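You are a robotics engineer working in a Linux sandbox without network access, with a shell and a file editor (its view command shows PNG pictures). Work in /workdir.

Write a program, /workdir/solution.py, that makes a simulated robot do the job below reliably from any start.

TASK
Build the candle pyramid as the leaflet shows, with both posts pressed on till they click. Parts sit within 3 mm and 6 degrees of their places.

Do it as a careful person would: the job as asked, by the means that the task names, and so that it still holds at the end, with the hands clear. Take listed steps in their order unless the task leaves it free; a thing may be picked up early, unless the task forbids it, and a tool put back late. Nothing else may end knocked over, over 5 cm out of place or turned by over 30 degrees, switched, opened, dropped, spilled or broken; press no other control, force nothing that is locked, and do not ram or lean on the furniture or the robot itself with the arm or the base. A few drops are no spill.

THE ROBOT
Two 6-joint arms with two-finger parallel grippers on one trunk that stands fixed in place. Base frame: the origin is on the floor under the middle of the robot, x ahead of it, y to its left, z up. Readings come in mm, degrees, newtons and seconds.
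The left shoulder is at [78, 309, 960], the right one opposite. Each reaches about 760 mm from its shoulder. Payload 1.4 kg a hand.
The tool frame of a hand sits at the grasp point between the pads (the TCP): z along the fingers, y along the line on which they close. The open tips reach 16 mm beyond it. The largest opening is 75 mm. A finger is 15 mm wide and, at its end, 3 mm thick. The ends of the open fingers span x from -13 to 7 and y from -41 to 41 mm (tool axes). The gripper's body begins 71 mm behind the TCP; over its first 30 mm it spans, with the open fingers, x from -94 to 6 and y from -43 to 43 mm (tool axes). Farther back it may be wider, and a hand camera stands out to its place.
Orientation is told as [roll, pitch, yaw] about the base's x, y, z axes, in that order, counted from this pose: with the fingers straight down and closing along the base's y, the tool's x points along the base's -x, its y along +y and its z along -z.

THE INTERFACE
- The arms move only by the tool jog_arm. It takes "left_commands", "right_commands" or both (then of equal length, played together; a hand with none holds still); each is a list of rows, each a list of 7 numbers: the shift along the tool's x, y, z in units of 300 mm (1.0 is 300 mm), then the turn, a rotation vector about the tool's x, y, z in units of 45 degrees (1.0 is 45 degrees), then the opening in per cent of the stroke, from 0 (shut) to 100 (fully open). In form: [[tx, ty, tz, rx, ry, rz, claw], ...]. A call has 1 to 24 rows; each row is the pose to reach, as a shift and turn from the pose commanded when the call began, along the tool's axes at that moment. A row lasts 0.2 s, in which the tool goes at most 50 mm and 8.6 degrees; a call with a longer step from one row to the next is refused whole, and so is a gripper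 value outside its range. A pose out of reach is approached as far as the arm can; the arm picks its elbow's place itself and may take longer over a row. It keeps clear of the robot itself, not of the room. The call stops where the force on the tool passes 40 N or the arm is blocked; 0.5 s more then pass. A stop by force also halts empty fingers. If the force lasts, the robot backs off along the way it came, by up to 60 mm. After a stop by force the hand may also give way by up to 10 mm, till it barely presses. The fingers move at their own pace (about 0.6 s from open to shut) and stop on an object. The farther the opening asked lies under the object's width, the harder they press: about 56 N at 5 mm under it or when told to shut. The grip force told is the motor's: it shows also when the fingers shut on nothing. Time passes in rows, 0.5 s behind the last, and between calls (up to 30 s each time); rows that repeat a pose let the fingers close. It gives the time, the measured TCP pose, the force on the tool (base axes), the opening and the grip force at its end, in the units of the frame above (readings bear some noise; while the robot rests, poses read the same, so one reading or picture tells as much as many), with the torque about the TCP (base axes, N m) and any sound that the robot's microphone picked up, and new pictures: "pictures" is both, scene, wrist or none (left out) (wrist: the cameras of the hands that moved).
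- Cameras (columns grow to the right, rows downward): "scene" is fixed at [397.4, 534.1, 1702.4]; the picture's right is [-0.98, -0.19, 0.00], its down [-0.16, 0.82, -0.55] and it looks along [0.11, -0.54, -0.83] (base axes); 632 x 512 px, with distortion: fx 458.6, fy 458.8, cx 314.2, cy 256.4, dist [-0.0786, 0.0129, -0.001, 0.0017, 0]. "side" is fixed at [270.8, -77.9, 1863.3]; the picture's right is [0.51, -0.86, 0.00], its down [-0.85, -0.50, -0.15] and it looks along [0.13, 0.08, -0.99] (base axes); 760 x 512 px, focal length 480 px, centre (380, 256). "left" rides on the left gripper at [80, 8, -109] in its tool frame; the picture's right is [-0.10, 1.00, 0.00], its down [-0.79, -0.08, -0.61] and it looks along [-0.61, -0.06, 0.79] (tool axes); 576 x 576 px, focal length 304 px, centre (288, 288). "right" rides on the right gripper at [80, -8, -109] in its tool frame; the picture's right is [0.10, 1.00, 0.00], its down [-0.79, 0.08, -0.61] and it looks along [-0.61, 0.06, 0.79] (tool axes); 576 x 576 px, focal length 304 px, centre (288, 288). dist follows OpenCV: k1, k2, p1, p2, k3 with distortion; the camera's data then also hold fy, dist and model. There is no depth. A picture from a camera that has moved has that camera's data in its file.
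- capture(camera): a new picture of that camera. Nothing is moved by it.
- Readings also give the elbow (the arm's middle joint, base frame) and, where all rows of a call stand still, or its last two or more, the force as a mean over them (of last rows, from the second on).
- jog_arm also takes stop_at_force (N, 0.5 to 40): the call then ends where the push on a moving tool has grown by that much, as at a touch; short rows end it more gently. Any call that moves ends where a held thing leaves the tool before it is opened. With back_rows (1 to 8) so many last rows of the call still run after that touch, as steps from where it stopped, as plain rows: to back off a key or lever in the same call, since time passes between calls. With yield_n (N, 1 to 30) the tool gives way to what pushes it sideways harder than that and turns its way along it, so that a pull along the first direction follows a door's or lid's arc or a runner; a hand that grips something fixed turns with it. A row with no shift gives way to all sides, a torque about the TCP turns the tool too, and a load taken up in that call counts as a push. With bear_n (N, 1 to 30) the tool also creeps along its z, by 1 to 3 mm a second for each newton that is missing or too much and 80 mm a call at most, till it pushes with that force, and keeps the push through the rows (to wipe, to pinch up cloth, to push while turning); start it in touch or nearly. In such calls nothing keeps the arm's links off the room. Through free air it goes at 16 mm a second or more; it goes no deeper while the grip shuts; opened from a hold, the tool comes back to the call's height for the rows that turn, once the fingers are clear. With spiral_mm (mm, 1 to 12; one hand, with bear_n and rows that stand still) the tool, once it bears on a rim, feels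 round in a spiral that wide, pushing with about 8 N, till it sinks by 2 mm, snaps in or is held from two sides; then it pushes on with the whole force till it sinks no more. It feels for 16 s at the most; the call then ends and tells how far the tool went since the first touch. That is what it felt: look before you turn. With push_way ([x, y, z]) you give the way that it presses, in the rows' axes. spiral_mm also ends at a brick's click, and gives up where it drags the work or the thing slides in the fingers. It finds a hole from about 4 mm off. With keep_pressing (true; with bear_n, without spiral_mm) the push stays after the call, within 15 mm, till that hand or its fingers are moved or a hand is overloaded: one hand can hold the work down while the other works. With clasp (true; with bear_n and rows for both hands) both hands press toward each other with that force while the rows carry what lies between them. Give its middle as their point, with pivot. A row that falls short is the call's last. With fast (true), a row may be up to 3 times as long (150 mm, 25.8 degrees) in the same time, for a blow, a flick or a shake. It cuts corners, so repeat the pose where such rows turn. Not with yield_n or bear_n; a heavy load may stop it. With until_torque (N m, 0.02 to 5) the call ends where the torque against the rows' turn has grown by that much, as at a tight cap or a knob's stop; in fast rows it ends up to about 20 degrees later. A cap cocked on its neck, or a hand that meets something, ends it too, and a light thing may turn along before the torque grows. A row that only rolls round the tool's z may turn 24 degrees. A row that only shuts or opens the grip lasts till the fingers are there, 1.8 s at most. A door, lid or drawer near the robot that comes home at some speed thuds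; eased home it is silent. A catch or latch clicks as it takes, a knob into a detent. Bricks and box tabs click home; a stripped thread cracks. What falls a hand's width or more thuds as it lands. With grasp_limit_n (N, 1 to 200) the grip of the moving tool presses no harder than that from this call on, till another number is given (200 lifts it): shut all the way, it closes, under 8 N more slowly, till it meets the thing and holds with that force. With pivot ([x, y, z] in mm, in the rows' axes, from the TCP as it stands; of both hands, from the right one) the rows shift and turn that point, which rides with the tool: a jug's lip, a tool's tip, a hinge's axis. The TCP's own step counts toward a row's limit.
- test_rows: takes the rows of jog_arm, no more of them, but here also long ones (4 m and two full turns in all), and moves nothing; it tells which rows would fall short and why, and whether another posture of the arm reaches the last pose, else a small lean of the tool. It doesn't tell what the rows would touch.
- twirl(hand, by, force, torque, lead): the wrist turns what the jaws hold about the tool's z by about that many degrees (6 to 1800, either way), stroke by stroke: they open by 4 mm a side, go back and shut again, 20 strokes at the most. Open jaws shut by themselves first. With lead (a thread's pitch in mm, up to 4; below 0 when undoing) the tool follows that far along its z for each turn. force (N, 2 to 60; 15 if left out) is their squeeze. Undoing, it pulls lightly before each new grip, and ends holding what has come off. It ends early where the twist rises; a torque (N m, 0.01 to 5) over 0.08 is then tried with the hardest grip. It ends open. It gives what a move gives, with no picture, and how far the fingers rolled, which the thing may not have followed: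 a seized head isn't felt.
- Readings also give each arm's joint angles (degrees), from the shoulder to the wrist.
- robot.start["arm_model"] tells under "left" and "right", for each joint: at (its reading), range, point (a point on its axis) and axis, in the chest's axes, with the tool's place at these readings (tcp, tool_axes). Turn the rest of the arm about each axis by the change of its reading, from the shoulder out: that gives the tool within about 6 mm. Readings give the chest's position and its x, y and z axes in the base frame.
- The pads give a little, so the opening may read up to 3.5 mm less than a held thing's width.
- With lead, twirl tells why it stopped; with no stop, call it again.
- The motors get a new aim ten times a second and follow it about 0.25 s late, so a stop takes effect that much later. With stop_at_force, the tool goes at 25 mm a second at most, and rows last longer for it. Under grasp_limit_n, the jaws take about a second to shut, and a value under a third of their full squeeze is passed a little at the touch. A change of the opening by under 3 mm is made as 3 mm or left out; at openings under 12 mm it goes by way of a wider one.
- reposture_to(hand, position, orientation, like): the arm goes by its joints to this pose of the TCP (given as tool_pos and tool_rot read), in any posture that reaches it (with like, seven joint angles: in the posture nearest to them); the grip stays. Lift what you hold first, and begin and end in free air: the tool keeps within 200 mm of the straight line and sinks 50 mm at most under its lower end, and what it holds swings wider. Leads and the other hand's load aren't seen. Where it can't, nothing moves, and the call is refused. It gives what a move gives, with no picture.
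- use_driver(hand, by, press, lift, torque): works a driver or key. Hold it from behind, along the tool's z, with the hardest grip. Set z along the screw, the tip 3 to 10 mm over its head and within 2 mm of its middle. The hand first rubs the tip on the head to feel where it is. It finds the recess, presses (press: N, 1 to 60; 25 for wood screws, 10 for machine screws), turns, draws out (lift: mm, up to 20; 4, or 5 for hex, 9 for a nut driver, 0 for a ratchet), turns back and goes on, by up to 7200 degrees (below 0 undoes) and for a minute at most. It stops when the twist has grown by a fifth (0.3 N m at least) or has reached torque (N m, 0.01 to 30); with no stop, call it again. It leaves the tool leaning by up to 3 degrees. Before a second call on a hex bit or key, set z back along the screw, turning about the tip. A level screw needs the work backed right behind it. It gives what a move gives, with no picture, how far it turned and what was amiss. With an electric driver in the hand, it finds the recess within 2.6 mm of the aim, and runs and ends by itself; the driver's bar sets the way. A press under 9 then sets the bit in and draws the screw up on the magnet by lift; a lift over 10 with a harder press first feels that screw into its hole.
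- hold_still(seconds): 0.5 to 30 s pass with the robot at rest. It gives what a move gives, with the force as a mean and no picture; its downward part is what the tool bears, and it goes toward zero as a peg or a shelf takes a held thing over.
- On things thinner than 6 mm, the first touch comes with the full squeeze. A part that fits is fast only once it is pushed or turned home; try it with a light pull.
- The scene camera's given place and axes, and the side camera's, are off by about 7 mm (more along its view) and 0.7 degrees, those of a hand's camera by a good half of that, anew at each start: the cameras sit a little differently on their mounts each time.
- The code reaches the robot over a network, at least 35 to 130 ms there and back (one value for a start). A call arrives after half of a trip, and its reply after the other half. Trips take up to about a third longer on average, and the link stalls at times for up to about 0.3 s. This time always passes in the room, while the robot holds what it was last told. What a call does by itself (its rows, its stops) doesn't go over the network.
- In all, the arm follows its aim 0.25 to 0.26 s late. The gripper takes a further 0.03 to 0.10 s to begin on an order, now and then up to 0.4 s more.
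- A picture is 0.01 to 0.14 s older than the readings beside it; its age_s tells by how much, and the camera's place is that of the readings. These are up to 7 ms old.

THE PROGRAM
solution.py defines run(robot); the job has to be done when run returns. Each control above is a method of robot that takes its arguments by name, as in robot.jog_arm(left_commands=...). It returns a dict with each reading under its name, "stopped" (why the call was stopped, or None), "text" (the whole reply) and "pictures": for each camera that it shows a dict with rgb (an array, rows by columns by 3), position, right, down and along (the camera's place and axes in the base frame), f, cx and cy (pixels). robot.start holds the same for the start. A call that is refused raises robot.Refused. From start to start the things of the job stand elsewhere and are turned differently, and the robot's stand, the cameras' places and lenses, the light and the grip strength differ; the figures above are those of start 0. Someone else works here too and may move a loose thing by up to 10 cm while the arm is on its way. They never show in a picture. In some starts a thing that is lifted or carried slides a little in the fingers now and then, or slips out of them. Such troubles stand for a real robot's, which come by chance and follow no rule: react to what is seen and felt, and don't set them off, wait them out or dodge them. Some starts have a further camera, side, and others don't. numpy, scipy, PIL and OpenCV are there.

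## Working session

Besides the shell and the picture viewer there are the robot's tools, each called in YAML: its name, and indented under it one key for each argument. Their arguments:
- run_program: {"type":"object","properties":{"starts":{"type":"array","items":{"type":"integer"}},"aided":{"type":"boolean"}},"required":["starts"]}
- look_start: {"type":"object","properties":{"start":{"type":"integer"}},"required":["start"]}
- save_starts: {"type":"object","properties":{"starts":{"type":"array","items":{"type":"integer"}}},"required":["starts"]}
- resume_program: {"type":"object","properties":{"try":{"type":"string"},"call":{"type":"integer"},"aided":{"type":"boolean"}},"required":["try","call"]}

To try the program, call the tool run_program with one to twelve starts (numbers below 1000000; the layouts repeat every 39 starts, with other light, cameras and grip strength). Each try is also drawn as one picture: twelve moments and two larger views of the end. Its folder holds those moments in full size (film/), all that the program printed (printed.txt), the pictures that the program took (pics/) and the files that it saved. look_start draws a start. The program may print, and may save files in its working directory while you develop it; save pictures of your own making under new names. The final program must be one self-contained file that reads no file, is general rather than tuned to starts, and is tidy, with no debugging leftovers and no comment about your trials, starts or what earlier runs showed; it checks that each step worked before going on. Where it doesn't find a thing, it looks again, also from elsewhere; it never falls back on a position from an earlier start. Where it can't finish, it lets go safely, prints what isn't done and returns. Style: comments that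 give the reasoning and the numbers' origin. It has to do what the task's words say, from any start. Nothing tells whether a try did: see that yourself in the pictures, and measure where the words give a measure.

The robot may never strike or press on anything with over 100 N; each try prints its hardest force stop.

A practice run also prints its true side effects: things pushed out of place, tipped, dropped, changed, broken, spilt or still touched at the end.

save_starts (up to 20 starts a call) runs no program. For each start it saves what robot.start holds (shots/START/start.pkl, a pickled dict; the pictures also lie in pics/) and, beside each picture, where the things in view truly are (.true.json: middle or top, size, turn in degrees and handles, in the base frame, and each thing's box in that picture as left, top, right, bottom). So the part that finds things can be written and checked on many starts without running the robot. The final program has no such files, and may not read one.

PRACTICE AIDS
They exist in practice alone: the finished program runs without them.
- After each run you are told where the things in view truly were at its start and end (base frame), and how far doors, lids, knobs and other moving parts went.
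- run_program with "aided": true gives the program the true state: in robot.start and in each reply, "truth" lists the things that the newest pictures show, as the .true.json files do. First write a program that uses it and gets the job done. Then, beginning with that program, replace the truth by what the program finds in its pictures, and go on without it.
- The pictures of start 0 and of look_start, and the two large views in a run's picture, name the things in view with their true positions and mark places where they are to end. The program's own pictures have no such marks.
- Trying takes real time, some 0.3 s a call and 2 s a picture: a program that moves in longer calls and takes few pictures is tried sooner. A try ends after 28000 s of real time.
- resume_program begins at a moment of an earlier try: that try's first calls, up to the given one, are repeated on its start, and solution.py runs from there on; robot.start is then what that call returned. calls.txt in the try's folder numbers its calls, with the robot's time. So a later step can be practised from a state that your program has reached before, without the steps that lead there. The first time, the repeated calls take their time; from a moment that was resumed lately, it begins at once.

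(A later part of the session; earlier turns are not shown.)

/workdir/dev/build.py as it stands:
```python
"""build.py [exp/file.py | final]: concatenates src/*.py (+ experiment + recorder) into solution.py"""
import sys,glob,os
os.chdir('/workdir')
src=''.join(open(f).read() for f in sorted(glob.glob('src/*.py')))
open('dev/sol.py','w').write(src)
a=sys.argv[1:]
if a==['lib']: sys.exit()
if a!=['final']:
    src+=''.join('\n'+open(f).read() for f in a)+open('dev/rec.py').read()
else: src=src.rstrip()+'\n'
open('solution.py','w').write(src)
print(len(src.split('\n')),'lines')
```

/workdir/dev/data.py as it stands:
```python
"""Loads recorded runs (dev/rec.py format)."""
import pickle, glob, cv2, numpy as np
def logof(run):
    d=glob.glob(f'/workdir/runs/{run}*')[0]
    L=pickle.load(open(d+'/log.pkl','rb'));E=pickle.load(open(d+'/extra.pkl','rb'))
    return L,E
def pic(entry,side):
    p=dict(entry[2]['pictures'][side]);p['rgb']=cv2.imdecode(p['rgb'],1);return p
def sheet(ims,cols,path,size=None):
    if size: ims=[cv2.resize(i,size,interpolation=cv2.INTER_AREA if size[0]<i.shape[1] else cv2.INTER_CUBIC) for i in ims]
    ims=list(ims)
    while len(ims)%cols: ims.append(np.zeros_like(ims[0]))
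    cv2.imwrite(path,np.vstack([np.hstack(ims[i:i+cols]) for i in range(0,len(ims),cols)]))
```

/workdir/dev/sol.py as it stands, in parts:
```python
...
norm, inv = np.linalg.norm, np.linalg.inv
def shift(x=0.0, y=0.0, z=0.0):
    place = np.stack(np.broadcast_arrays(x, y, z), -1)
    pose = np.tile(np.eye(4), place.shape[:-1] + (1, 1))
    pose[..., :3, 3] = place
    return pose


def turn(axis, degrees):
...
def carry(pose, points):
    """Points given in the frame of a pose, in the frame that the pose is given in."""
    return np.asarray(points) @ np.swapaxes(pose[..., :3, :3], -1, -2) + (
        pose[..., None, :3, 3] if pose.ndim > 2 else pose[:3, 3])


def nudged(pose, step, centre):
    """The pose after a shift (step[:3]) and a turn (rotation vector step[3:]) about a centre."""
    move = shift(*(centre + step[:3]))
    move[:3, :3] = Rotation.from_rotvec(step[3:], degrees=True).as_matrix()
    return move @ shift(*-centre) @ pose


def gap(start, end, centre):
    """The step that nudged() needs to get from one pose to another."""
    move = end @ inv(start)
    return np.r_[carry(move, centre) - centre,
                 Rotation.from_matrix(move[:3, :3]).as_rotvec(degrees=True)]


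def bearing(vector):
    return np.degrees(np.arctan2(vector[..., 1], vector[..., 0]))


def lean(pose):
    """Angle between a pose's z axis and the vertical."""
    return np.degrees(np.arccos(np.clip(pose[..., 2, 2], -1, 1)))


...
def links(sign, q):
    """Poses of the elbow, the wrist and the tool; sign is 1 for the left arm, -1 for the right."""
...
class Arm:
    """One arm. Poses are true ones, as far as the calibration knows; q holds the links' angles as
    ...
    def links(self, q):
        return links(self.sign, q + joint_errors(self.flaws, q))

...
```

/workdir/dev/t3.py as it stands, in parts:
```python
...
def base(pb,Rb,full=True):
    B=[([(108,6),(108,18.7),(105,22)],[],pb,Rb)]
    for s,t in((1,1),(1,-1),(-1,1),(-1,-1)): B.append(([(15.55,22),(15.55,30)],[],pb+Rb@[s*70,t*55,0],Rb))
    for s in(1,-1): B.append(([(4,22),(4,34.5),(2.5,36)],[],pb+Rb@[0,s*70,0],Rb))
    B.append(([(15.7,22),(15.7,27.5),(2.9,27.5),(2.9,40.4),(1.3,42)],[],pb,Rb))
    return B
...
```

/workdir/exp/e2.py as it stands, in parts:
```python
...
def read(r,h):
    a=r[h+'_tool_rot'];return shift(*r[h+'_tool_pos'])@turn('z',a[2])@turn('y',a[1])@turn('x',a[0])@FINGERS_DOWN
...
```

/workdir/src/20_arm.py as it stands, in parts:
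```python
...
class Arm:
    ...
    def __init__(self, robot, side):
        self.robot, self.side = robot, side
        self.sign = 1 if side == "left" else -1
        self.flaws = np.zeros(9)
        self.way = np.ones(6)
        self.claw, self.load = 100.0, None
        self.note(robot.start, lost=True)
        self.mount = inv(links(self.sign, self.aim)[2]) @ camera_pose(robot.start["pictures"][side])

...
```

View /workdir/v/a.png

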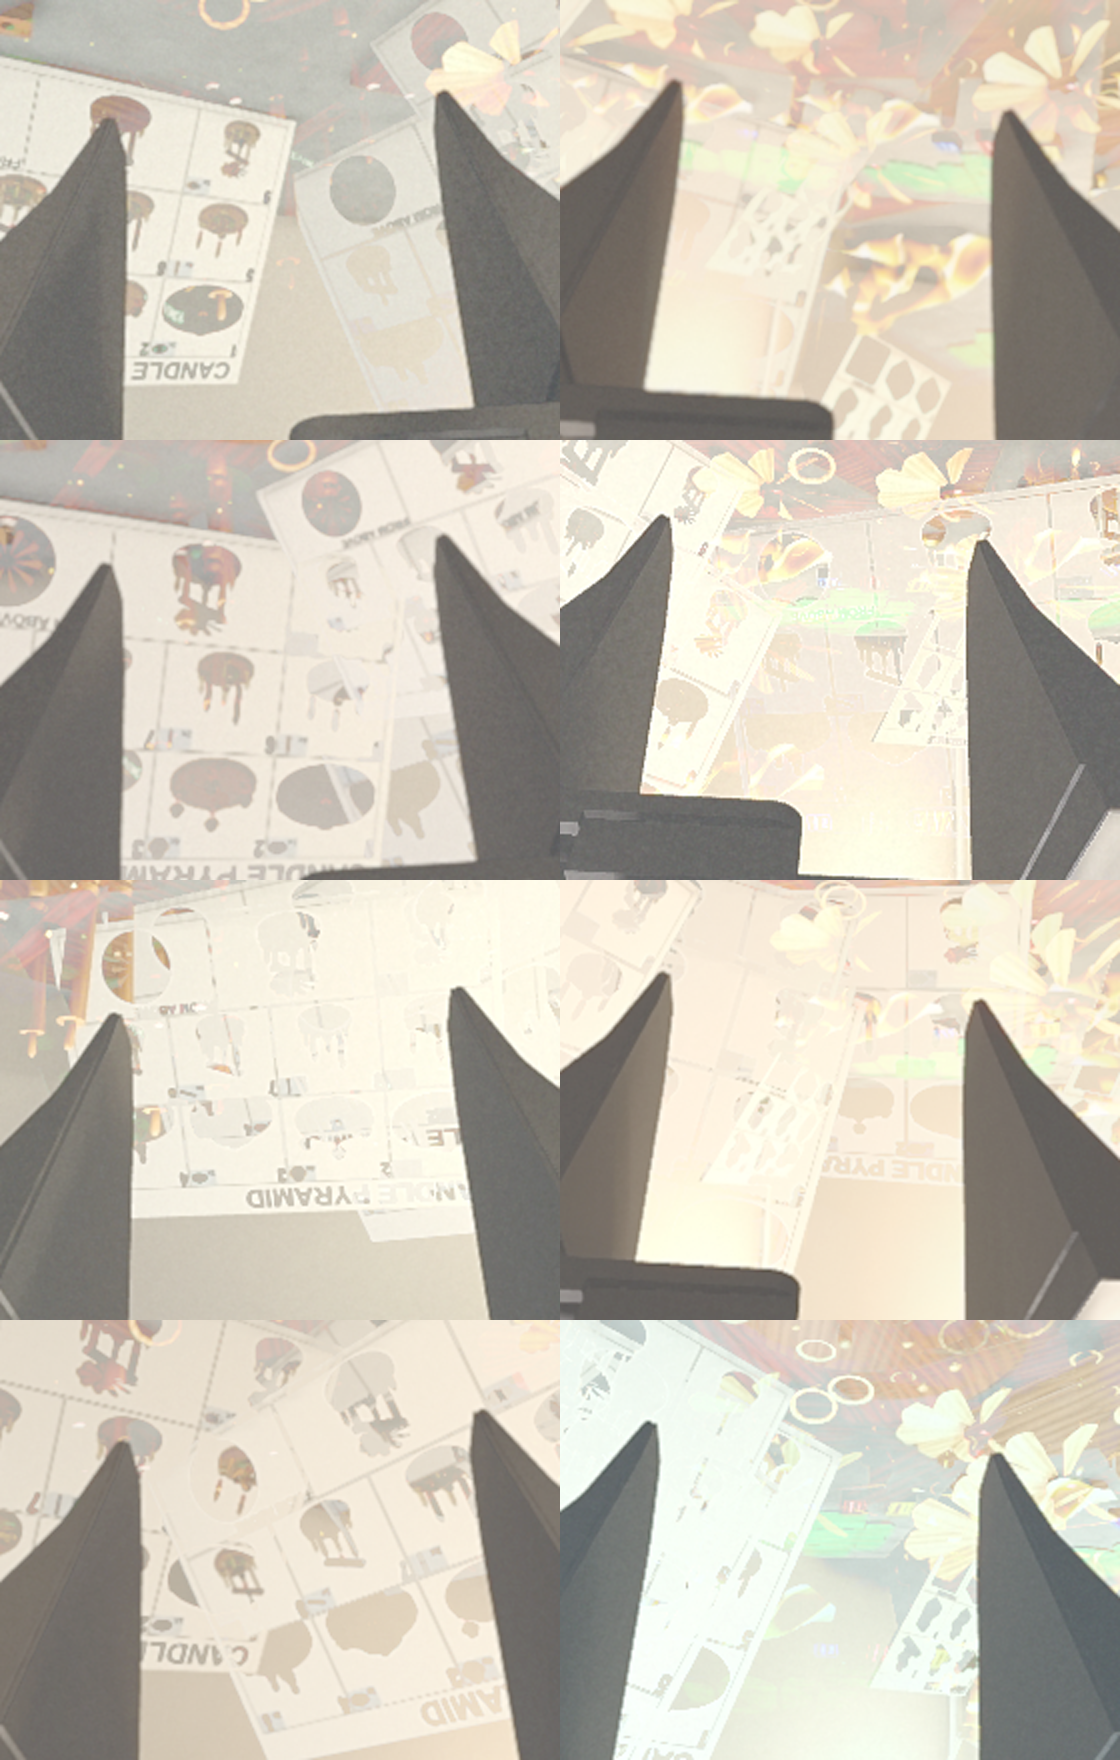

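```bash
cd /workdir && cat > src/30_shapes.py <<'E'


# --------------------------------------------------------------------------------------------
# The things' shapes. Sizes are in mm, measured by fitting these outlines to calibrated pictures.
# --------------------------------------------------------------------------------------------

TABLE, TRAY = 740.0, 749.0


def lathe(*profile, at=(0, 0), rims=(), drawn=True):
    """A turned piece: (radius, height) from the bottom up. Rims are further circles that show,
    such as a bore's mouth. A piece that is not drawn only hides things and is kept clear of."""
    return np.array(profile, float), np.array([*at, 0.0]), rims, drawn


class Kind:
    """A shape, with its z axis up and its origin under it, prepared for drawing its outline.

    marks are heights on the axis that show a colour, by which the thing is first noticed.
    rests are the leans at which it may lie, each with the origin's height over the ground."""

    def __init__(self, name, pieces, colour=None, marks=(), rests=((0, 0),), block=None, period=0):
        self.name, self.colour, self.marks, self.rests = name, colour, marks, rests
        self.period = period  # degrees after which the shape repeats about z; 0 if it is round
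        cones, flanks, creases = [], [], []
        for profile, at, rims, drawn in pieces:
            for (r0, z0), (r1, z1) in zip(profile, profile[1:]):
                if z1 > z0:
                    slope = (r1 - r0) / (z1 - z0)
                    cones.append((*at[:2], z0, z1, r0, slope))
                    count = drawn * int((z1 - z0) ** 0.75 * 0.8 + 0.3)
                    flanks += [(*at[:2], z0 + rise, r0 + slope * rise, slope)
                               for rise in (np.arange(count) + 0.5) * (z1 - z0) / max(count, 1)]
            sides = np.diff(np.r_[[[0, profile[0, 1]]], profile, [[0, profile[-1, 1]]]], axis=0)
            normals = sides[:, ::-1] * [1, -1] / norm(sides, axis=1)[:, None]
            if drawn:
                creases += [self.circle(at, *corner, *normals[i:i + 2])
                            for i, corner in enumerate(profile)]
            creases += [self.circle(at, *rim, (0, 1), (0, -1)) for rim in rims]
        if block:
            creases += self.block_edges(np.array(block, float))
        self.cones, self.flanks = np.array(cones), np.reshape(flanks, (-1, 5))
        self.creases = np.concatenate(creases) if creases else np.zeros((0, 4, 3))
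        self.height = self.cones[:, 3].max()
        self.radii = self.cones[:, 4] + np.maximum(
            self.cones[:, 5] * (self.cones[:, 3] - self.cones[:, 2]), 0)
        self.radius = (norm(self.cones[:, :2], axis=1) + self.radii).max()

    @staticmethod
    def circle(at, radius, height, below, above):
        """Points of a circle, each with its tangent and the normals of the faces that meet there."""
        angle = np.linspace(0, 2 * np.pi, int(10 * np.sqrt(radius)), endpoint=False)
        out, up = np.c_[np.cos(angle), np.sin(angle), 0 * angle], np.array([0, 0, 1.0])
        return np.stack([at + radius * out + height * up, np.cross(up, out),
                         below[0] * out + below[1] * up, above[0] * out + above[1] * up], 1)

    @staticmethod
    def block_edges(size):
        edges, axes = [], np.eye(3)
        for i, j, k in ((0, 1, 2), (1, 2, 0), (2, 0, 1)):
            for a, b in ((1, 1), (1, -1), (-1, 1), (-1, -1)):
                middle = (a * axes[j] + b * axes[k] + axes[2]) * size / 2
                edges.append([(middle + axes[i] * size * part, axes[i] * a * b, a * axes[j], b * axes[k])
                              for part in np.linspace(-0.45, 0.45, int(size[i] ** 0.65))])
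        return edges

    def outline(self, eye):
        """Points and tangents of the edges that face an eye: creases and the cones' contours."""
        points, tangents, first, second = np.swapaxes(self.creases, 0, 1)
        faces = ((eye - points) * first).sum(1) > 0, ((eye - points) * second).sum(1) > 0
        convex = (np.cross(first, second) * tangents).sum(1) * np.where(self.period == 180, 0, 1) <= 1e-9
        sharp = (first * second).sum(1) < 0.9
        keep = (faces[0] ^ faces[1]) & convex | faces[0] & faces[1] & sharp
        toward = eye - self.flanks[:, :3]
        radius, slope = self.flanks[:, 3:4], self.flanks[:, 4:5]
        cosine = (radius + slope * toward[:, 2:]) / norm(toward[:, :2], axis=1, keepdims=True)
        grazed = abs(cosine[:, 0]) < 1
        points, tangents = [points[keep]], [tangents[keep]]
        for side in (-1, 1):
            angle = np.radians(bearing(toward)) + side * np.arccos(np.clip(cosine[:, 0], -1, 1))
            out = np.c_[np.cos(angle), np.sin(angle), 0 * angle]
            points.append((self.flanks[:, :3] + radius * out)[grazed])
            tangents.append((slope * out + [0, 0, 1])[grazed])
        return np.concatenate(points), np.concatenate(tangents)


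RINGS = [(70, 55), (70, -55), (-70, 55), (-70, -55)]
POST_PEGS = [(0, 70), (0, -70)]
SINGER_PEGS = [(33 * np.cos(a), 33 * np.sin(a)) for a in np.radians([0, 120, 240])]

BASE = Kind("base", [
    lathe((108, 6), (108, 18.7), (105, 22)),
    lathe((15.7, 22), (15.7, 27.5), (2.9, 27.5), (2.9, 40.4), (1.3, 42)),
    *[lathe((15.55, 22), (15.55, 30), at=at, rims=[(12.3, 30)]) for at in RINGS],
    *[lathe((4, 22), (4, 34.5), (2.5, 36), at=at) for at in POST_PEGS]],
    "brass", marks=[27], period=180)
CUP = Kind("cup", [lathe((9.3, 0), (10.3, 1), (10.3, 9), (17, 11), (17, 13), (9.6, 13), (9.6, 27),
                         rims=[(8.1, 27)])],
           "brass", marks=[13], rests=[(0, 0), (54, 8), (115, 20.5)])
SINGER = Kind("singer", [lathe((9.6, 0), (8.8, 28.8), (5.1, 33.6), (7, 37.5), (6.6, 43.6), (8.5, 43.6),
                               (8.5, 45.6), (6, 45.6), (6, 52), rims=[(8.8, 28.8)])],
              "red", marks=[8, 21], rests=[(0, 0), (90, 9.6), (60, 8.3)])
CANDLE = Kind("candle", [lathe((7, 0), (7, 62), (2.5, 68)), lathe((1, 68), (1, 74), drawn=False)],
              "brass", marks=[22, 38, 54], rests=[(0, 0), (90, 7)])
TURNTABLE = Kind("turntable", [
    lathe((50, 0), (50, 6)), lathe((8.5, 6), (8.5, 40)),
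    *[lathe((2.7, 6), (2.7, 15), (1.5, 16), at=at) for at in SINGER_PEGS]],
    "green", marks=[3, 20], period=120)
POST = Kind("post", [lathe((9, 0), (9, 30), (7, 33), (9.5, 40), (7, 47), (9, 50), (9, 150), (3.5, 150),
                           (3.5, 168), (2, 170))],
            "wood", marks=[60, 90, 120, 145], rests=[(0, 0), (90, 9)])
BAR = Kind("bar", [
    lathe((7, 15), (7, 18), rims=[(4, 18)]),
    *[lathe((12, 0), (12, 15), at=(0, y), drawn=False, rims=[(4.2, 15)] * (abs(y) == 70))
      for y in (-74, -70, -52, -35, -17, 0, 17, 35, 52, 70, 74)]],
    "brass", marks=[17], block=(24, 172, 15), period=180)
SPINDLE = Kind("spindle", [lathe((2.5, 0), (2.5, 150), (7, 150), (7, 167), (2.5, 167), (2.5, 181))],
               "brass", marks=[158])
FAN = Kind("fan", [lathe((13, 8), (13, 22), (7.5, 22), (7.5, 39)),
                   lathe((83, 3), (83, 17), drawn=False)], "red", marks=[22, 32])


class Thing:
    def __init__(self, kind, pose):
        self.kind, self.pose, self.score = kind, pose, 0.0

    def middle(self):
        return carry(self.pose, (0, 0, self.kind.height / 2))

    def extent(self):
        return np.hypot(self.kind.radius, self.kind.height / 2)

    def hides(self, points, eye):
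        """Which points' sight lines cut one of the cones, shrunk so that its own edges stay."""
        way = eye - points
        way /= norm(way, axis=1, keepdims=True)
        close = norm(np.cross(self.middle() - points, way), axis=1) < self.extent()
        if close.any():
            x, y, z0, z1, r0, slope = self.kind.cones.T
            px, py, pz = carry(inv(self.pose), points[close]).T[..., None]
            dx, dy, dz = (way[close] @ self.pose[:3, :3] + 1e-9).T[..., None]
            ends = (z0 + 0.1 - pz) / dz, (z1 - 0.1 - pz) / dz
            enter = np.maximum(np.minimum(*ends), 0.3)
            leave = np.minimum(np.maximum(*ends), norm(eye - points[close], axis=1)[:, None])
            px, py, r, dr = px - x, py - y, r0 - 0.35 + slope * (pz - z0), slope * dz
            a, b, c = dx * dx + dy * dy - dr * dr, px * dx + py * dy - r * dr, px * px + py * py - r * r
            inside = [(a * s + 2 * b) * s + c < 0
                      for s in (enter, leave, np.clip(-b / (a + 1e-12), enter, leave))]
            close[close] = (np.any(inside, 0) & (leave > enter)).any(1)
        return close

    def distance(self, points):
        """From points to the thing, its cones taken as cylinders; negative inside."""
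        x, y, z0, z1 = self.kind.cones.T[:4]
        px, py, pz = carry(inv(self.pose), points).T[..., None]
        out, beyond = np.hypot(px - x, py - y) - self.kind.radii, np.maximum(z0 - pz, pz - z1)
        return (np.hypot(np.maximum(out, 0), np.maximum(beyond, 0))
                + np.minimum(np.maximum(out, beyond), 0)).min(1)


def hand_spheres(width):
    """Groups of spheres (x, y, z, radius) that fill the hand, in the tool frame: two fingers, the
    body, the wrist and the camera on its stalk. The fingers were measured in side views."""
    finger = []
    for z in (14.5, 9, 2, -7, -18, -31, -46, -62):
        back, radius = [np.interp(z, (-62, -50, -10, 16), sizes)
                        for sizes in ((-90, -66, -30, -7), (13, 12.2, 3.7, 1.5))]
        finger += [(x, width / 2 + radius, z, radius)
                   for x in np.linspace(back + radius, 7 - radius, 4)]
    body = [(x, y, -89, 19) for x in (-77, -44, -11) for y in (-27, 0, 27)]
    wrist = [(-44, 0, z, 32) for z in (-115, -145, -175)]
    camera = [(x, 0, -122, 7) for x in (0, 15, 30, 45, 60)] + [(87, 0, -118, 24)]
    return [np.array(group) for group in (finger, np.multiply(finger, (1, -1, 1, 1)), body, wrist, camera)]


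def arm_spheres(arm, q, width):
    """The hand's groups and the forearm in the base frame, for one set of angles or a stack."""
    elbow, wrist, tool = arm.links(q)
    forearm = np.array([(x, 0, min(x, 60), 42) for x in (0, 50, 100, 150, 200, 245)])
    frames = [tool] * 5 + [elbow, wrist]
    groups = hand_spheres(width) + [forearm, np.array([(35, 0, 0, 40), (74, 0, 0, 42)])]
    return [(carry(frame, group[:, :3]), group[:, 3]) for frame, group in zip(frames, groups)]
E
cat > src/40_vision.py <<'E'


# --------------------------------------------------------------------------------------------
# Pictures, and fitting outlines to them
# --------------------------------------------------------------------------------------------

def sample(image, pixels):
    pixels = np.asarray(pixels, np.float32)
    rows = pixels.reshape(-1, pixels.shape[-2], 2) if pixels.ndim > 2 else pixels[None]
    values = cv2.remap(image, rows, None, cv2.INTER_LINEAR, borderMode=cv2.BORDER_REPLICATE)
    return values.reshape(pixels.shape[:-1] + image.shape[2:])


class Picture:
    """A hand camera's picture. Its pose starts as the arm's calibration has it."""

    def __init__(self, arm, raw, arms):
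        self.arm, self.rgb, self.focal = arm, raw["rgb"], raw["f"]
        self.centre = np.array([raw["cx"], raw["cy"]]) - 0.5
        self.postures = {each: (each.q.copy(), each.width) for each in arms}
        # The square root evens out the contrast of edges in light and in shadow.
        self.tone = cv2.GaussianBlur(np.sqrt(self.rgb.astype(np.float32) + 4), (0, 0), 0.6)
        across, down = (cv2.Sobel(self.tone, -1, *order) / 8 for order in ((1, 0), (0, 1)))
        # Edge strength with its doubled direction, so that both polarities count alike.
        grain = cv2.GaussianBlur(np.dstack([(across ** 2 - down ** 2).sum(2),
                                            (2 * across * down).sum(2)]), (0, 0), 0.8)
        self.grain = grain / (norm(grain, axis=2, keepdims=True) + 0.06)
        self.refresh()

    def refresh(self):
        """Takes over the latest calibration, and masks what the arms cover."""
        self.pose = self.arm.links(self.postures[self.arm][0])[2] @ self.arm.mount
        self.masked = np.zeros(self.rgb.shape[:2], np.uint8)
        around = np.array([(np.cos(a), np.sin(a), 0) for a in np.arange(8) * np.pi / 4])
        for arm, posture in self.postures.items():
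            for centres, radii in arm_spheres(arm, *posture)[:4 if arm is self.arm else None]:
                corners = (centres[:, None] + (1.1 * radii + 1.5)[:, None, None]
                           * (around @ self.pose[:3, :3].T)).reshape(-1, 3)
                pixels, depths = self.project(corners)
                if (depths > 15).sum() > 2:
                    hull = cv2.convexHull(pixels[depths > 15].round().astype(np.int32))
                    cv2.fillConvexPoly(self.masked, hull, 1)

    def project(self, points):
        local = (points - self.pose[:3, 3]) @ self.pose[:3, :3]
        return local[..., :2] / np.maximum(local[..., 2:], 1) * self.focal + self.centre, local[..., 2]

    def shows(self, points, things=()):
        pixels, depths = self.project(points)
        shown = (depths > 30) & ((pixels > 4) & (pixels < len(self.rgb) - 5)).all(1)
        shown[shown] = self.masked[tuple(pixels[shown].round().astype(int).T[::-1])] == 0
        for thing in things:
            shown[shown] = ~thing.hides(points[shown], self.pose[:3, 3])
        return shown

    def edges(self, thing, others):
        """A thing's visible edge points: places, pixels, normals in the picture, and the rates at
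        which a shift in space moves them along these normals."""
        eye = self.pose[:3, 3]
        points, tangents = thing.kind.outline(carry(inv(thing.pose), eye))
        points, tangents = carry(thing.pose, points), tangents @ thing.pose[:3, :3].T
        way = (thing.middle() - eye) / norm(thing.middle() - eye)
        shown = self.shows(points, [thing] + [
            other for other in others if other is not thing
            and norm(np.cross(other.middle() - eye, way)) < other.extent() + thing.extent()])
        points, tangents = points[shown], tangents[shown]
        pixels, depths = self.project(points)
        planes = np.cross(points - eye, tangents)
        planes /= norm(planes @ self.pose[:3, :2], axis=1, keepdims=True) + 1e-9
        return points, pixels, planes @ self.pose[:3, :2], planes * self.focal / depths[:, None]

    def search(self, pixels, normals, spread):
        """For each point the offset of the likeliest edge along its normal, and its weight."""
        offsets = np.arange(-int(5 * spread + 4), int(5 * spread + 5)) / 2
        line = pixels[:, None] + normals[:, None] * offsets[:, None]
        sideways = normals[:, None, ::-1] * [1, -1]
        tones = sum(sample(self.tone, line + side * sideways) for side in (-1, 0, 1)) / 3
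        slopes = norm(tones[:, 3:] - tones[:, :-3], axis=2) / 1.5
        before, slope, after = slopes[:, :-2], slopes[:, 1:-1], slopes[:, 2:]
        peak = (slope >= before) & (slope > after)
        places = offsets[2:-3] + 0.25 + 0.25 * peak * (before - after) / np.minimum(
            before - 2 * slope + after, -1e-6)
        best = np.arange(len(pixels)), (peak * slope * np.exp(-0.5 * (places / spread) ** 2)).argmax(1)
        strength = (peak * slope)[best] ** 2
        return places[best], strength / (strength + 0.25)


def fit(pictures, things, movers, others, spreads=(3, 2, 1.5, 1, 1)):
    """Moves things and cameras till the things' outlines lie on the pictures' edges.

    Each mover is (members, frame, sigmas): its members move as one, and sigmas say how far it may
    be off along and about the frame's axes. Sets each thing's score, the share of its visible
    outline that meets an edge, and returns how many outline points were visible."""
    prior = np.concatenate([sigmas for _, _, sigmas in movers]).astype(float) ** -2
    frames, total = [frame for _, frame, _ in movers], np.zeros(len(prior))
    for spread in spreads:
        rows, offsets, weights, owners = [], [], [], []
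        for picture in pictures:
            for number, thing in enumerate(things):
                points, pixels, normals, rates = picture.edges(thing, others)
                if len(points):
                    offset, weight = picture.search(pixels, normals, spread)
                    rows.append(np.hstack([
                        ((thing in members) - (picture in members)) * np.c_[
                            rates @ frame[:3, :3],
                            np.radians(np.cross(points - frame[:3, 3], rates)) @ frame[:3, :3]]
                        for (members, _, _), frame in zip(movers, frames)]))
                    offsets, weights, owners = [*offsets, offset], [*weights, weight], [
                        *owners, np.full(len(points), number)]
        if not rows:
            for thing in things:
                thing.score = 0.0
            return 0
        rows, offsets, weights, owners = map(np.concatenate, (rows, offsets, weights, owners))
        step = np.zeros(len(prior))
        for _ in range(5):
            trust = weights / (1 + ((offsets - rows @ step) / (0.4 * spread)) ** 2) / spread ** 2
            step = np.linalg.solve(rows.T @ (rows * trust[:, None]) + np.diag(prior),
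                                   rows.T @ (trust * offsets) - prior * total)
        total += step
        for index, (members, _, _) in enumerate(movers):
            moved = frames[index] @ nudged(np.eye(4), step[6 * index:6 * index + 6], np.zeros(3))
            for member in members:
                member.pose = moved @ inv(frames[index]) @ member.pose
            frames[index] = moved
    hits = weights * (abs(offsets - rows @ step) < 0.8)
    for number, thing in enumerate(things):
        thing.score = hits[owners == number].sum() / ((owners == number).sum() + 10)
    return len(offsets)


def snap(pictures, thing, others, steps=8):
    """Shifts a thing over the ground to where its outline best meets edges of the same direction.
    This reaches farther than fit(). Returns the mean agreement."""
    views = [(picture, *picture.edges(thing, others)[1:]) for picture in pictures]
    nearest = min(norm(picture.pose[:3, 3] - thing.middle()) for picture in pictures)
    grid = np.mgrid[-steps:steps + 1, -steps:steps + 1, :1].reshape(3, -1).T * nearest / 180
    votes, count = np.zeros(len(grid)), 10
    for picture, pixels, normals, _ in views:
        if len(pixels):
            moves = picture.project(thing.middle() + grid)[0] - picture.project(thing.middle())[0]
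            doubled = np.c_[normals[:, 0] ** 2 - normals[:, 1] ** 2, 2 * normals.prod(1)]
            votes += np.maximum((sample(picture.grain, pixels + moves[:, None]) * doubled).sum(2), 0).sum(1)
            count += len(pixels)
    best = np.argmax(votes - 1e-3 * norm(grid, axis=1))
    thing.pose = shift(*grid[best]) @ thing.pose
    return votes[best] / count
E
python dev/build.py lib; cd dev; cat > ds.py <<'E'
"""Dataset helpers on top of the built library."""
from sol import *
import sol
from data import logof,pic,sheet
np.set_printoptions(precision=2,suppress=True,linewidth=200)
STARTS=(39,40,41,49,52,55,57,61,64,75,76)
class Fake:
    Refused=Exception
    def __init__(s,L):
        s.start=dict(L[0][2]);s.start['pictures']={k:pic(L[0],k) for k in('left','right')}
def load(start):
    L,E=logof(f"{'015' if start==39 else '016'}_start{start}")
    r=Fake(L);arms=[Arm(r,s) for s in('left','right')];P=[]
    for tag,side,q,aim,width,i,qo in E:
        a=arms[side=='right'];o=arms[side=='left'];a.q,a.width,o.q=q,width,qo
        p=Picture(a,pic(L[i],side),arms);p.tag=tag;P.append(p)
    T={}
    for _,_,rep in L:
        for t in rep.get('truth',[]): T[(t['name'],tuple(t['centre']))]=t
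    return arms,P,list(T.values())
def draw(p,things,size=None,around=None,pad=14,mask=False):
    im=np.ascontiguousarray(p.rgb[...,::-1]);uv=[p.edges(t,things)[1] for t in things]
    if mask: im=im.copy();im[p.masked>0,0]=120
    if around is None: lo,w=np.zeros(2),576;size=size or 576
    else:
        u=p.project(carry(around.pose,around.kind.outline(carry(inv(around.pose),p.pose[:3,3]))[0]))[0]
        lo,hi=u.min(0)-pad,u.max(0)+pad;w=(hi-lo).max();lo=(lo+hi)/2-w/2;size=size or 380
    k=size/w;im=cv2.warpAffine(im,np.array([[k,0,-k*lo[0]],[0,k,-k*lo[1]]]),(size,size),flags=cv2.INTER_CUBIC)
    for u in uv:
        for x in np.clip((u-lo)*k,-99,3000): cv2.circle(im,(int(x[0]*8),int(x[1]*8)),7,(255,255,0),-1,cv2.LINE_AA,3)
    return np.ascontiguousarray(im[::-1,::-1])
E
cat > b1.py <<'E'
from ds import *
def tips(P):
    g=np.max([p.rgb.mean(2) for p in P],0).astype(np.float32)[200:330,130:446]
    g=cv2.resize(cv2.GaussianBlur(np.sqrt(g),(0,0),.7),None,fx=4,fy=4,interpolation=cv2.INTER_CUBIC)
    lo,hi=np.percentile(g,[5,60]);n,l,st,_=cv2.connectedComponentsWithStats((g<(lo*.6+hi*.4)).astype(np.uint8))
    o=[]
    for k in 1+np.argsort(-st[1:,4])[:2]:
        y,x=np.nonzero(l==k);m=y<y.min()+12;o.append((x[m].mean(),y[m].mean()))
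    return (np.array(sorted(o))+.5)/4-.5+[130,200]
for s in STARTS:
    arms,P,T=load(s)
    for a in arms:
        Q=[p for p in P if p.arm is a and p.tag=='cal'];t=tips(Q);p=Q[0]
        def res(d):
            loc=(np.array([[5.5,-39,15.3],[5.5,39,15.3]])-a.mount[:3,3]-d)@a.mount[:3,:3]
            return (loc[:,:2]/loc[:,2:]*p.focal+p.centre-t).ravel()
        r=least_squares(res,np.zeros(3));print(s,a.side[0],t.ravel(),r.x,r.x@a.mount[:3,:3],r.fun[[1]],round(p.focal,1),Q[0].postures[a][1])
E
python b1.py
```

```text
39 l [206.54 259.3  366.43 245.27] [ 1.75  1.58 -1.77] [ 1.4  -0.41 -2.56] [-0.28] 303.6 74.6
39 r [197.6  247.59 363.78 261.24] [1.11 2.56 2.41] [ 2.66 -2.15  1.37] [-0.1] 303.6 75.0
40 l [204.04 258.56 371.55 246.81] [-1.88  0.33  3.98] [ 0.51 -0.98  4.27] [1.19] 303.6 75.0
40 r [206.73 241.27 374.36 256.57] [-2.46 -0.93  2.42] [-1.17  0.38  3.36] [0.41] 303.6 74.9
41 l [206.04 271.22 368.22 257.57] [5.44 0.62 3.8 ] [ 0.08 -6.66 -0.34] [-0.] 303.6 74.7
41 r [199.05 240.26 370.11 254.7 ] [-5.56  0.76  3.78] [0.21 2.13 6.42] [-0.07] 303.6 75.0
49 l [215.14 259.47 376.06 245.75] [ 1.55 -3.8  -1.11] [-3.93 -0.25 -1.59] [-0.06] 303.6 75.2
49 r [195.68 232.31 360.97 247.06] [-5.8   5.03 -3.36] [4.45 7.01 1.17] [0.26] 303.6 74.8
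52 l [202.06 263.23 371.4  248.84] [-1.58  0.55  6.7 ] [ 0.7  -2.9   6.24] [-0.21] 303.6 74.9
52 r [200.66 238.84 361.01 251.07] [-0.87  3.06 -5.49] [ 2.96  4.29 -3.63] [-0.87] 303.6 74.9
55 l [208.09 254.06 366.59 239.56] [-0.28 -0.32 -4.07] [-0.29  2.73 -3.03] [-0.39] 303.6 74.5
55 r [208.11 240.12 364.82 253.95] [ 1.12  1.36 -7.23] [ 1.48  3.64 -6.32] [0.25] 303.6 74.9
57 l [203.97 256.31 374.52 241.85] [-4.3  -1.79  5.52] [-1.36  0.14  7.09] [-0.03] 303.6 75.1
57 r [209.6  252.03 371.67 265.  ] [ 2.53 -1.34  0.78] [-1.09 -2.57 -1.  ] [-0.22] 303.6 75.1
61 l [206.69 268.01 378.83 254.86] [ 0.46 -2.53  9.81] [-2.56 -6.18  7.62] [0.53] 303.6 75.0
61 r [200.82 247.53 359.68 261.29] [ 3.31  3.24 -2.95] [ 3.55 -0.55 -4.15] [0.27] 303.6 75.0
64 l [210.37 261.53 390.74 246.35] [-6.08 -5.82 13.33] [-5.21 -2.93 14.58] [0.02] 303.6 74.9
64 r [193.91 252.11 368.04 267.72] [-0.45  2.86  9.52] [ 2.81 -5.27  7.96] [0.73] 303.6 74.9
75 l [196.95 257.48 362.14 242.82] [-2.04  3.45  2.24] [ 3.64 -0.02  2.81] [-0.51] 303.6 74.9
75 r [204.78 237.33 379.25 251.59] [-8.24 -0.93  5.67] [-1.71  2.95  9.45] [-0.48] 303.6 74.9
76 l [204.91 255.52 379.32 240.55] [-5.05 -1.87  7.86] [-1.34 -0.71  9.41] [-0.] 303.6 75.0
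76 r [195.37 239.36 375.39 254.74] [-8.6   0.94  9.91] [ 0.11  0.77 13.13] [0.05] 303.6 74.9
```

```bash
cd /workdir && cat > src/50_finding.py <<'E'


# --------------------------------------------------------------------------------------------
# Calibrating, and finding things
# --------------------------------------------------------------------------------------------

# Middle and half width of each material in (log red/green, log blue/green), the table being grey.
COLOURS = {"brass": ((0.33, -1.3), (0.25, 0.75)), "red": ((1.5, 0.0), (0.75, 0.6)),
           "green": ((-0.85, -0.42), (0.55, 0.4)), "wood": ((0.48, -0.47), (0.3, 0.3)),
           "grey": ((0.0, 0.0), (0.17, 0.17))}
GROUND = np.mgrid[130:780:3, -620:620:3, TABLE:TABLE + 1].transpose(1, 2, 3, 0)[:, :, 0]


def hues(picture, points):
    rgb = sample(picture.tone, picture.project(points)[0])
    return 2 * np.log(rgb[:, ::2] / rgb[:, 1:2])


def balance_colours(arm, pictures):
    """Takes the table, the commonest nearly grey colour on the ground, as the camera's grey."""
    points = GROUND[60:150:3, ::3].reshape(-1, 3)
    seen = np.concatenate([hues(each, points[each.shows(points)]) for each in pictures])
    for reach in (0.3, 0.2, 0.15, 0.1, 0.1, 0.1):
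        weights = np.exp(-0.5 * (norm(seen - arm.grey, axis=1) / reach) ** 2)
        arm.grey = np.average(seen, 0, weights + 1e-12)


def votes(pictures, points, colour, things=()):
    """For each point, how many pictures show the colour there, and how many show the point."""
    middle, width = COLOURS[colour]
    ayes, views = np.zeros((2, len(points)))
    for picture in pictures:
        shown = picture.shows(points, things)
        if shown.any():
            views += shown
            ayes[shown] += norm((hues(picture, points[shown]) - picture.arm.grey - middle) / width, axis=1) < 1
    return ayes, views


def find_mount(arm, pictures):
    """Corrects the camera's place on the hand by where it sees the open fingers' tips. In the
    brightest of several pictures the fingers alone stay dark."""
    left, top, zoom = 130, 200, 4
    tone = np.max([each.tone.mean(2) for each in pictures], 0)[top:top + 130, left:-left]
    tone = cv2.resize(tone, None, fx=zoom, fy=zoom, interpolation=cv2.INTER_CUBIC)
    dark = tone < np.percentile(tone, (5, 60)) @ (0.6, 0.4)
    _, labels, stats, _ = cv2.connectedComponentsWithStats(dark.astype(np.uint8))
    tips = []
    for label in 1 + np.argsort(-stats[1:, cv2.CC_STAT_AREA])[:2]:
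        blob = np.argwhere(labels == label)[:, ::-1]
        tips.append(list((blob[blob[:, 1] < blob[:, 1].min() + 3 * zoom].mean(0) + 0.5) / zoom - 0.5))
    tips = (np.array(sorted(tips)) + (left, top) - pictures[0].centre) / pictures[0].focal

    def misses(step):
        local = carry(inv(shift(*step) @ arm.mount), [(5.5, -39.3, 15.3), (5.5, 39.3, 15.3)])
        return (local[:, :2] / local[:, 2:] - tips).ravel()
    arm.mount = shift(*least_squares(misses, np.zeros(3)).x) @ arm.mount


def calibrate(arms, sightings, base):
    """Fits the joints' errors, and the base's place, to the base's poses as the cameras saw it."""
    mounts, start = [arm.mount for arm in arms], base.pose
    # The task tells of 2 to 6 degrees in all; a camera sits within about 0.4 degrees.
    sigmas = np.r_[[*[4] * 6, *[1] * 3, *[0.4] * 3] * len(arms), 200, 200, 30]
    known = np.concatenate([[*arm.flaws, 0, 0, 0] for arm in arms] + [np.zeros(3)])

    def misses(values):
        for arm, mount, own in zip(arms, mounts, values[:-3].reshape(-1, 12)):
            arm.flaws, arm.mount = own[:9], nudged(mount, np.r_[0, 0, 0, own[9:]], np.zeros(3))
        base.pose = shift(*values[-3:-1]) @ start @ turn("z", values[-1])
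        # A sighting is good to about 0.7 mm and 0.2 degrees, the gears' play included.
        errors = [gap(picture.arm.links(picture.postures[picture.arm][0])[2] @ picture.arm.mount @ seen,
                      base.pose, base.pose[:3, 3]) / ([0.7] * 3 + [0.2] * 3)
                  for picture, seen in sightings]
        return np.r_[np.ravel(errors) / (1 + (np.ravel(errors) / 3) ** 2) ** 0.25, values / sigmas]
    return misses(least_squares(misses, known).x)[:6 * len(sightings)].reshape(-1, 6)


def rest_poses(kind, place):
    """The ways in which a thing may rest with its marks over a place."""
    poses = []
    for tilt, rise in kind.rests:
        yaws = np.arange(0, 360, 20) if tilt else np.arange(0, kind.period or 1, 7.5)
        for yaw in yaws:
            pose = turn("z", yaw) @ turn("y", tilt)
            poses.append(shift(*(place - carry(pose, (0, 0, np.mean(kind.marks))))[:2], place[2] + rise) @ pose)
    return poses


def resting(thing, across=6, up=4, tilt=None):
    """The mover for a thing that rests on the ground; one that stands is close to level."""
    tilt = tilt or (1.5 if lean(thing.pose) < 5 else 12)
    return [thing], shift(*thing.middle()), (across, across, up, tilt, tilt, 10)


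def candidates(pictures, kind, others):
    """Places on the ground, best first, over which the pictures agree on the kind's colour."""
    share = np.zeros(GROUND.shape[:2], np.float32)
    for marks in [kind.marks] + [[rise] for tilt, rise in kind.rests if tilt == 90]:
        ayes, views = np.mean([votes(pictures, GROUND.reshape(-1, 3) + (0, 0, 4.5 + mark), kind.colour)
                               for mark in marks], 0)
        share = np.maximum(share, (ayes / (views + 0.5)).reshape(share.shape), dtype=np.float32)
    share = cv2.GaussianBlur(share, (0, 0), 1.5) - 0.5 * cv2.GaussianBlur(share, (0, 0), 8)
    peaks = (share == cv2.dilate(share, np.ones((11, 11)))) & (share > 0.05)
    return GROUND[peaks][np.argsort(-share[peaks])] + (0, 0, 4.5)


def sight_base(picture, guess=None):
    """The base's pose as one picture shows it, though the camera may be 7 degrees off."""
    best = Thing(BASE, None)
    for place in candidates([picture], BASE, [])[:10] if guess is None else [None]:
        tries = [Thing(BASE, pose) for pose in ([guess] if place is None else
                                                rest_poses(BASE, place - (0, 0, 4.5))[::2])]
        for thing in sorted(tries, key=lambda thing: -snap([picture], thing, []))[:2]:
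            count = fit([picture], [thing], [resting(thing, 30, 30, 6)], [], (8, 6, 5, 4, 3, 2, 1.5, 1, 1))
            thing.score *= min(count / 350, 1)
            best = max(best, thing, key=lambda thing: thing.score)
        if best.score > 0.55:
            break
    return best
E
python - <<'E'
s=open('/workdir/src/20_arm.py').read()
s=s.replace("self.flaws = np.zeros(9)\n","self.flaws, self.grey = np.zeros(9), np.zeros(2)\n")
open('/workdir/src/20_arm.py','w').write(s)
E
python dev/build.py lib; cd dev; cat > b2.py <<'E'
from ds import *
import sys,time
for s in map(int,sys.argv[1:]):
    arms,P,T=load(s);o=[];t0=time.time()
    for a in arms:
        find_mount(a,[p for p in P if p.arm is a and p.tag=='cal'])
    for p in P:p.refresh()
    for a in arms: balance_colours(a,[p for p in P if p.arm is a and p.tag=='survey'])
    B=[sight_base(p) for p in P]
    print(s,arms[0].grey,arms[1].grey,' '.join(f'{b.score:.2f}' for b in B),round(time.time()-t0))
    sheet([draw(p,[b] if b.score else [],size=380,mask=True) for p,b in zip(P,B)][2:],5,'../v/a.png')
E
python b2.py 64 61
```

```text
Traceback (most recent call last):
  File "/workdir/dev/b2.py", line 9, in <module>
    B=[sight_base(p) for p in P]
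       ~~~~~~~~~~^^^
  File "/workdir/dev/sol.py", line 717, in sight_base
    for place in candidates([picture], BASE, [])[:10] if guess is None else [None]:
                 ~~~~~~~~~~^^^^^^^^^^^^^^^^^^^^^
  File "/workdir/dev/sol.py", line 706, in candidates
    ayes, views = np.mean([votes(pictures, GROUND.reshape(-1, 3) + (0, 0, 4.5 + mark), kind.colour)
                           ~~~~~^^^^^^^^^^^^^^^^^^^^^^^^^^^^^^^^^^^^^^^^^^^^^^^^^^^^^^^^^^^^^^^^^^^
  File "/workdir/dev/sol.py", line 642, in votes
    ayes[shown] += norm((hues(picture, points[shown]) - picture.arm.grey - middle) / width, axis=1) < 1
                         ~~~~^^^^^^^^^^^^^^^^^^^^^^^^
  File "/workdir/dev/sol.py", line 621, in hues
    rgb = sample(picture.tone, picture.project(points)[0])
  File "/workdir/dev/sol.py", line 469, in sample
    values = cv2.remap(image, rows, None, cv2.INTER_LINEAR, borderMode=cv2.BORDER_REPLICATE)
cv2.error: OpenCV(4.12.0) /io/opencv/modules/imgproc/src/imgwarp.cpp:1713: error: (-215:Assertion failed) dst.cols < SHRT_MAX && dst.rows < SHRT_MAX && src.cols < SHRT_MAX && src.rows < SHRT_MAX in function 'remap'
```

View /workdir/v/a.png

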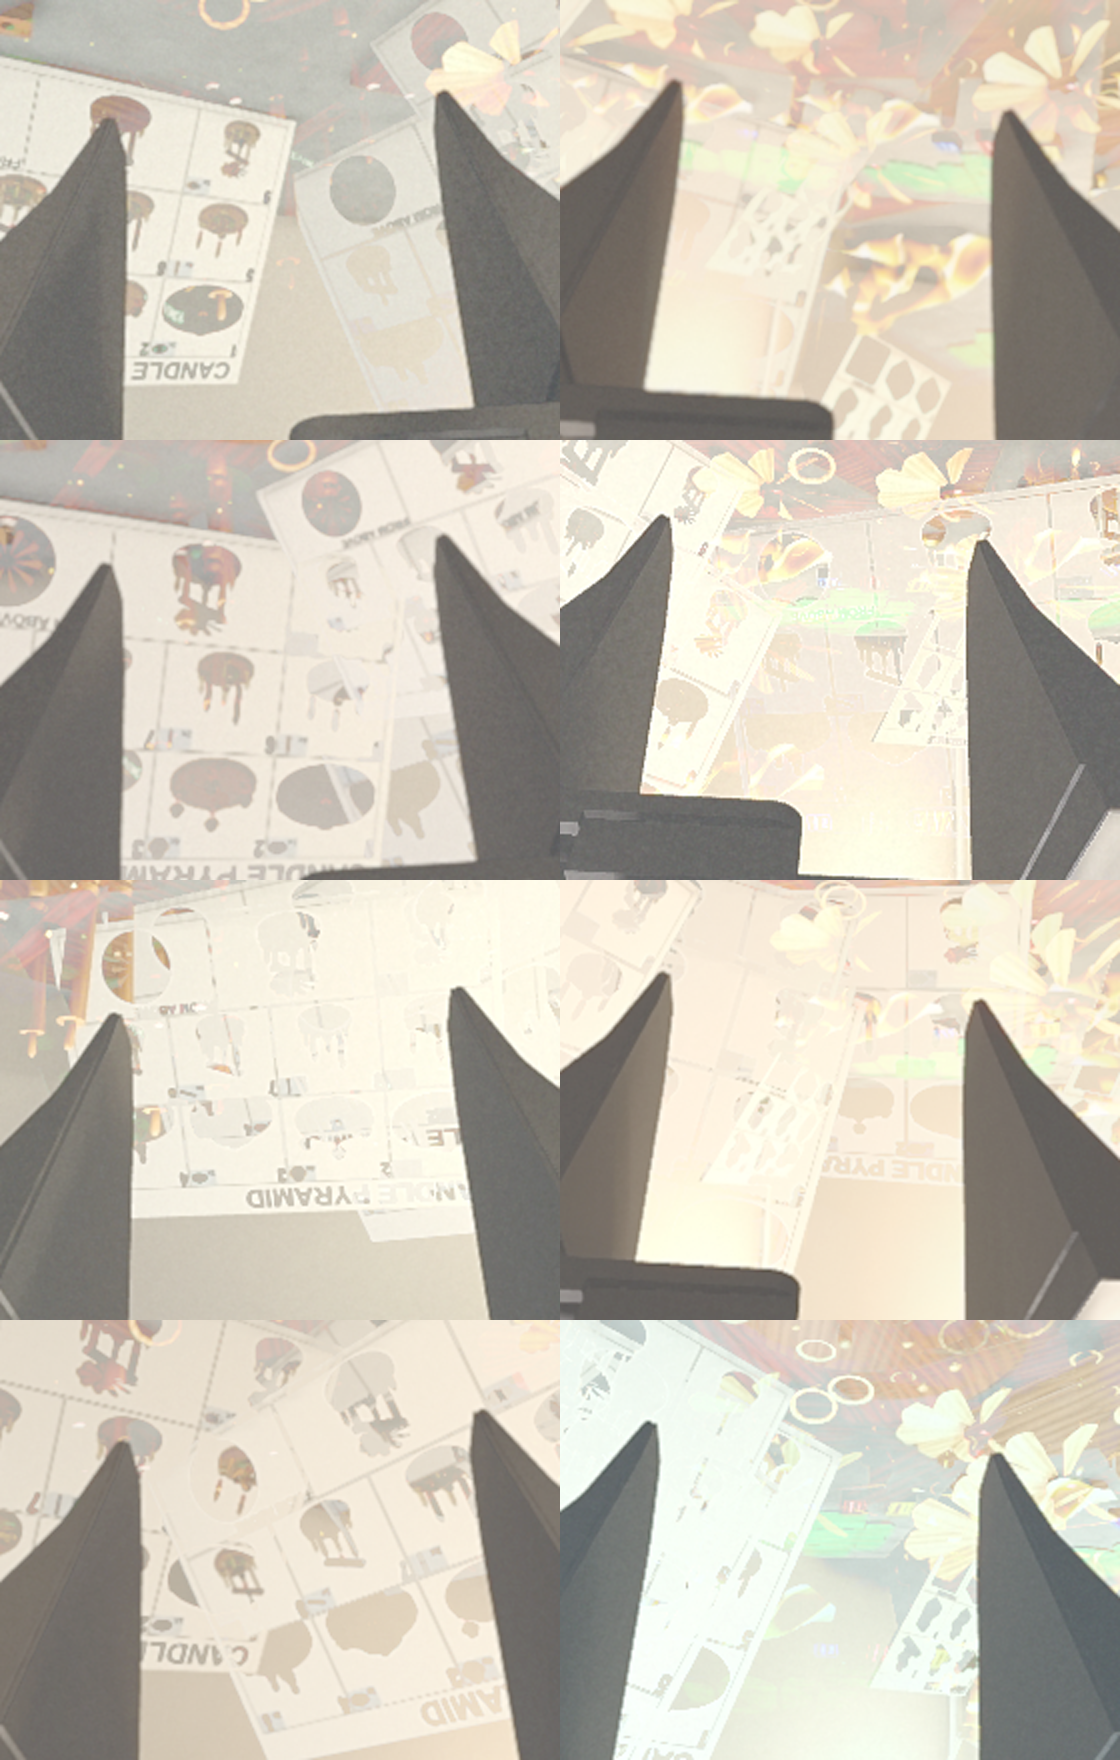

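```bash
cd /workdir && python - <<'E'
s=open('src/50_finding.py').read()
s=s.replace("rgb = sample(picture.tone, picture.project(points)[0])","rgb = picture.tone[tuple(picture.project(points)[0].round().astype(int).T[::-1])]")
open('src/50_finding.py','w').write(s)
s=open('src/40_vision.py').read()
a=s.index("def sample");b=s.index("class Picture")
s=s[:a]+'''def sample(image, pixels):
    return cv2.remap(image, pixels.astype(np.float32), None, cv2.INTER_LINEAR,
                     borderMode=cv2.BORDER_REPLICATE)


'''+s[b:]
open('src/40_vision.py','w').write(s)
E
python dev/build.py lib; cd dev;python b2.py 64 61
```

```text
64 [ 0.05 -0.13] [-0.11 -0.04] 0.64 0.21 0.17 0.00 0.67 0.66 0.29 0.20 0.24 0.15 0.76 0.28 0.68 0.63 0.65 0.65 0.69 0.38 0.65 0.69 0.69 0.33 18
61 [ 0.01 -0.13] [ 0.06 -0.11] 0.64 0.31 0.22 0.69 0.69 0.54 0.69 0.70 0.17 0.71 0.71 0.29 0.68 0.34 0.68 0.71 0.71 0.71 0.69 0.29 0.66 0.40 18
```

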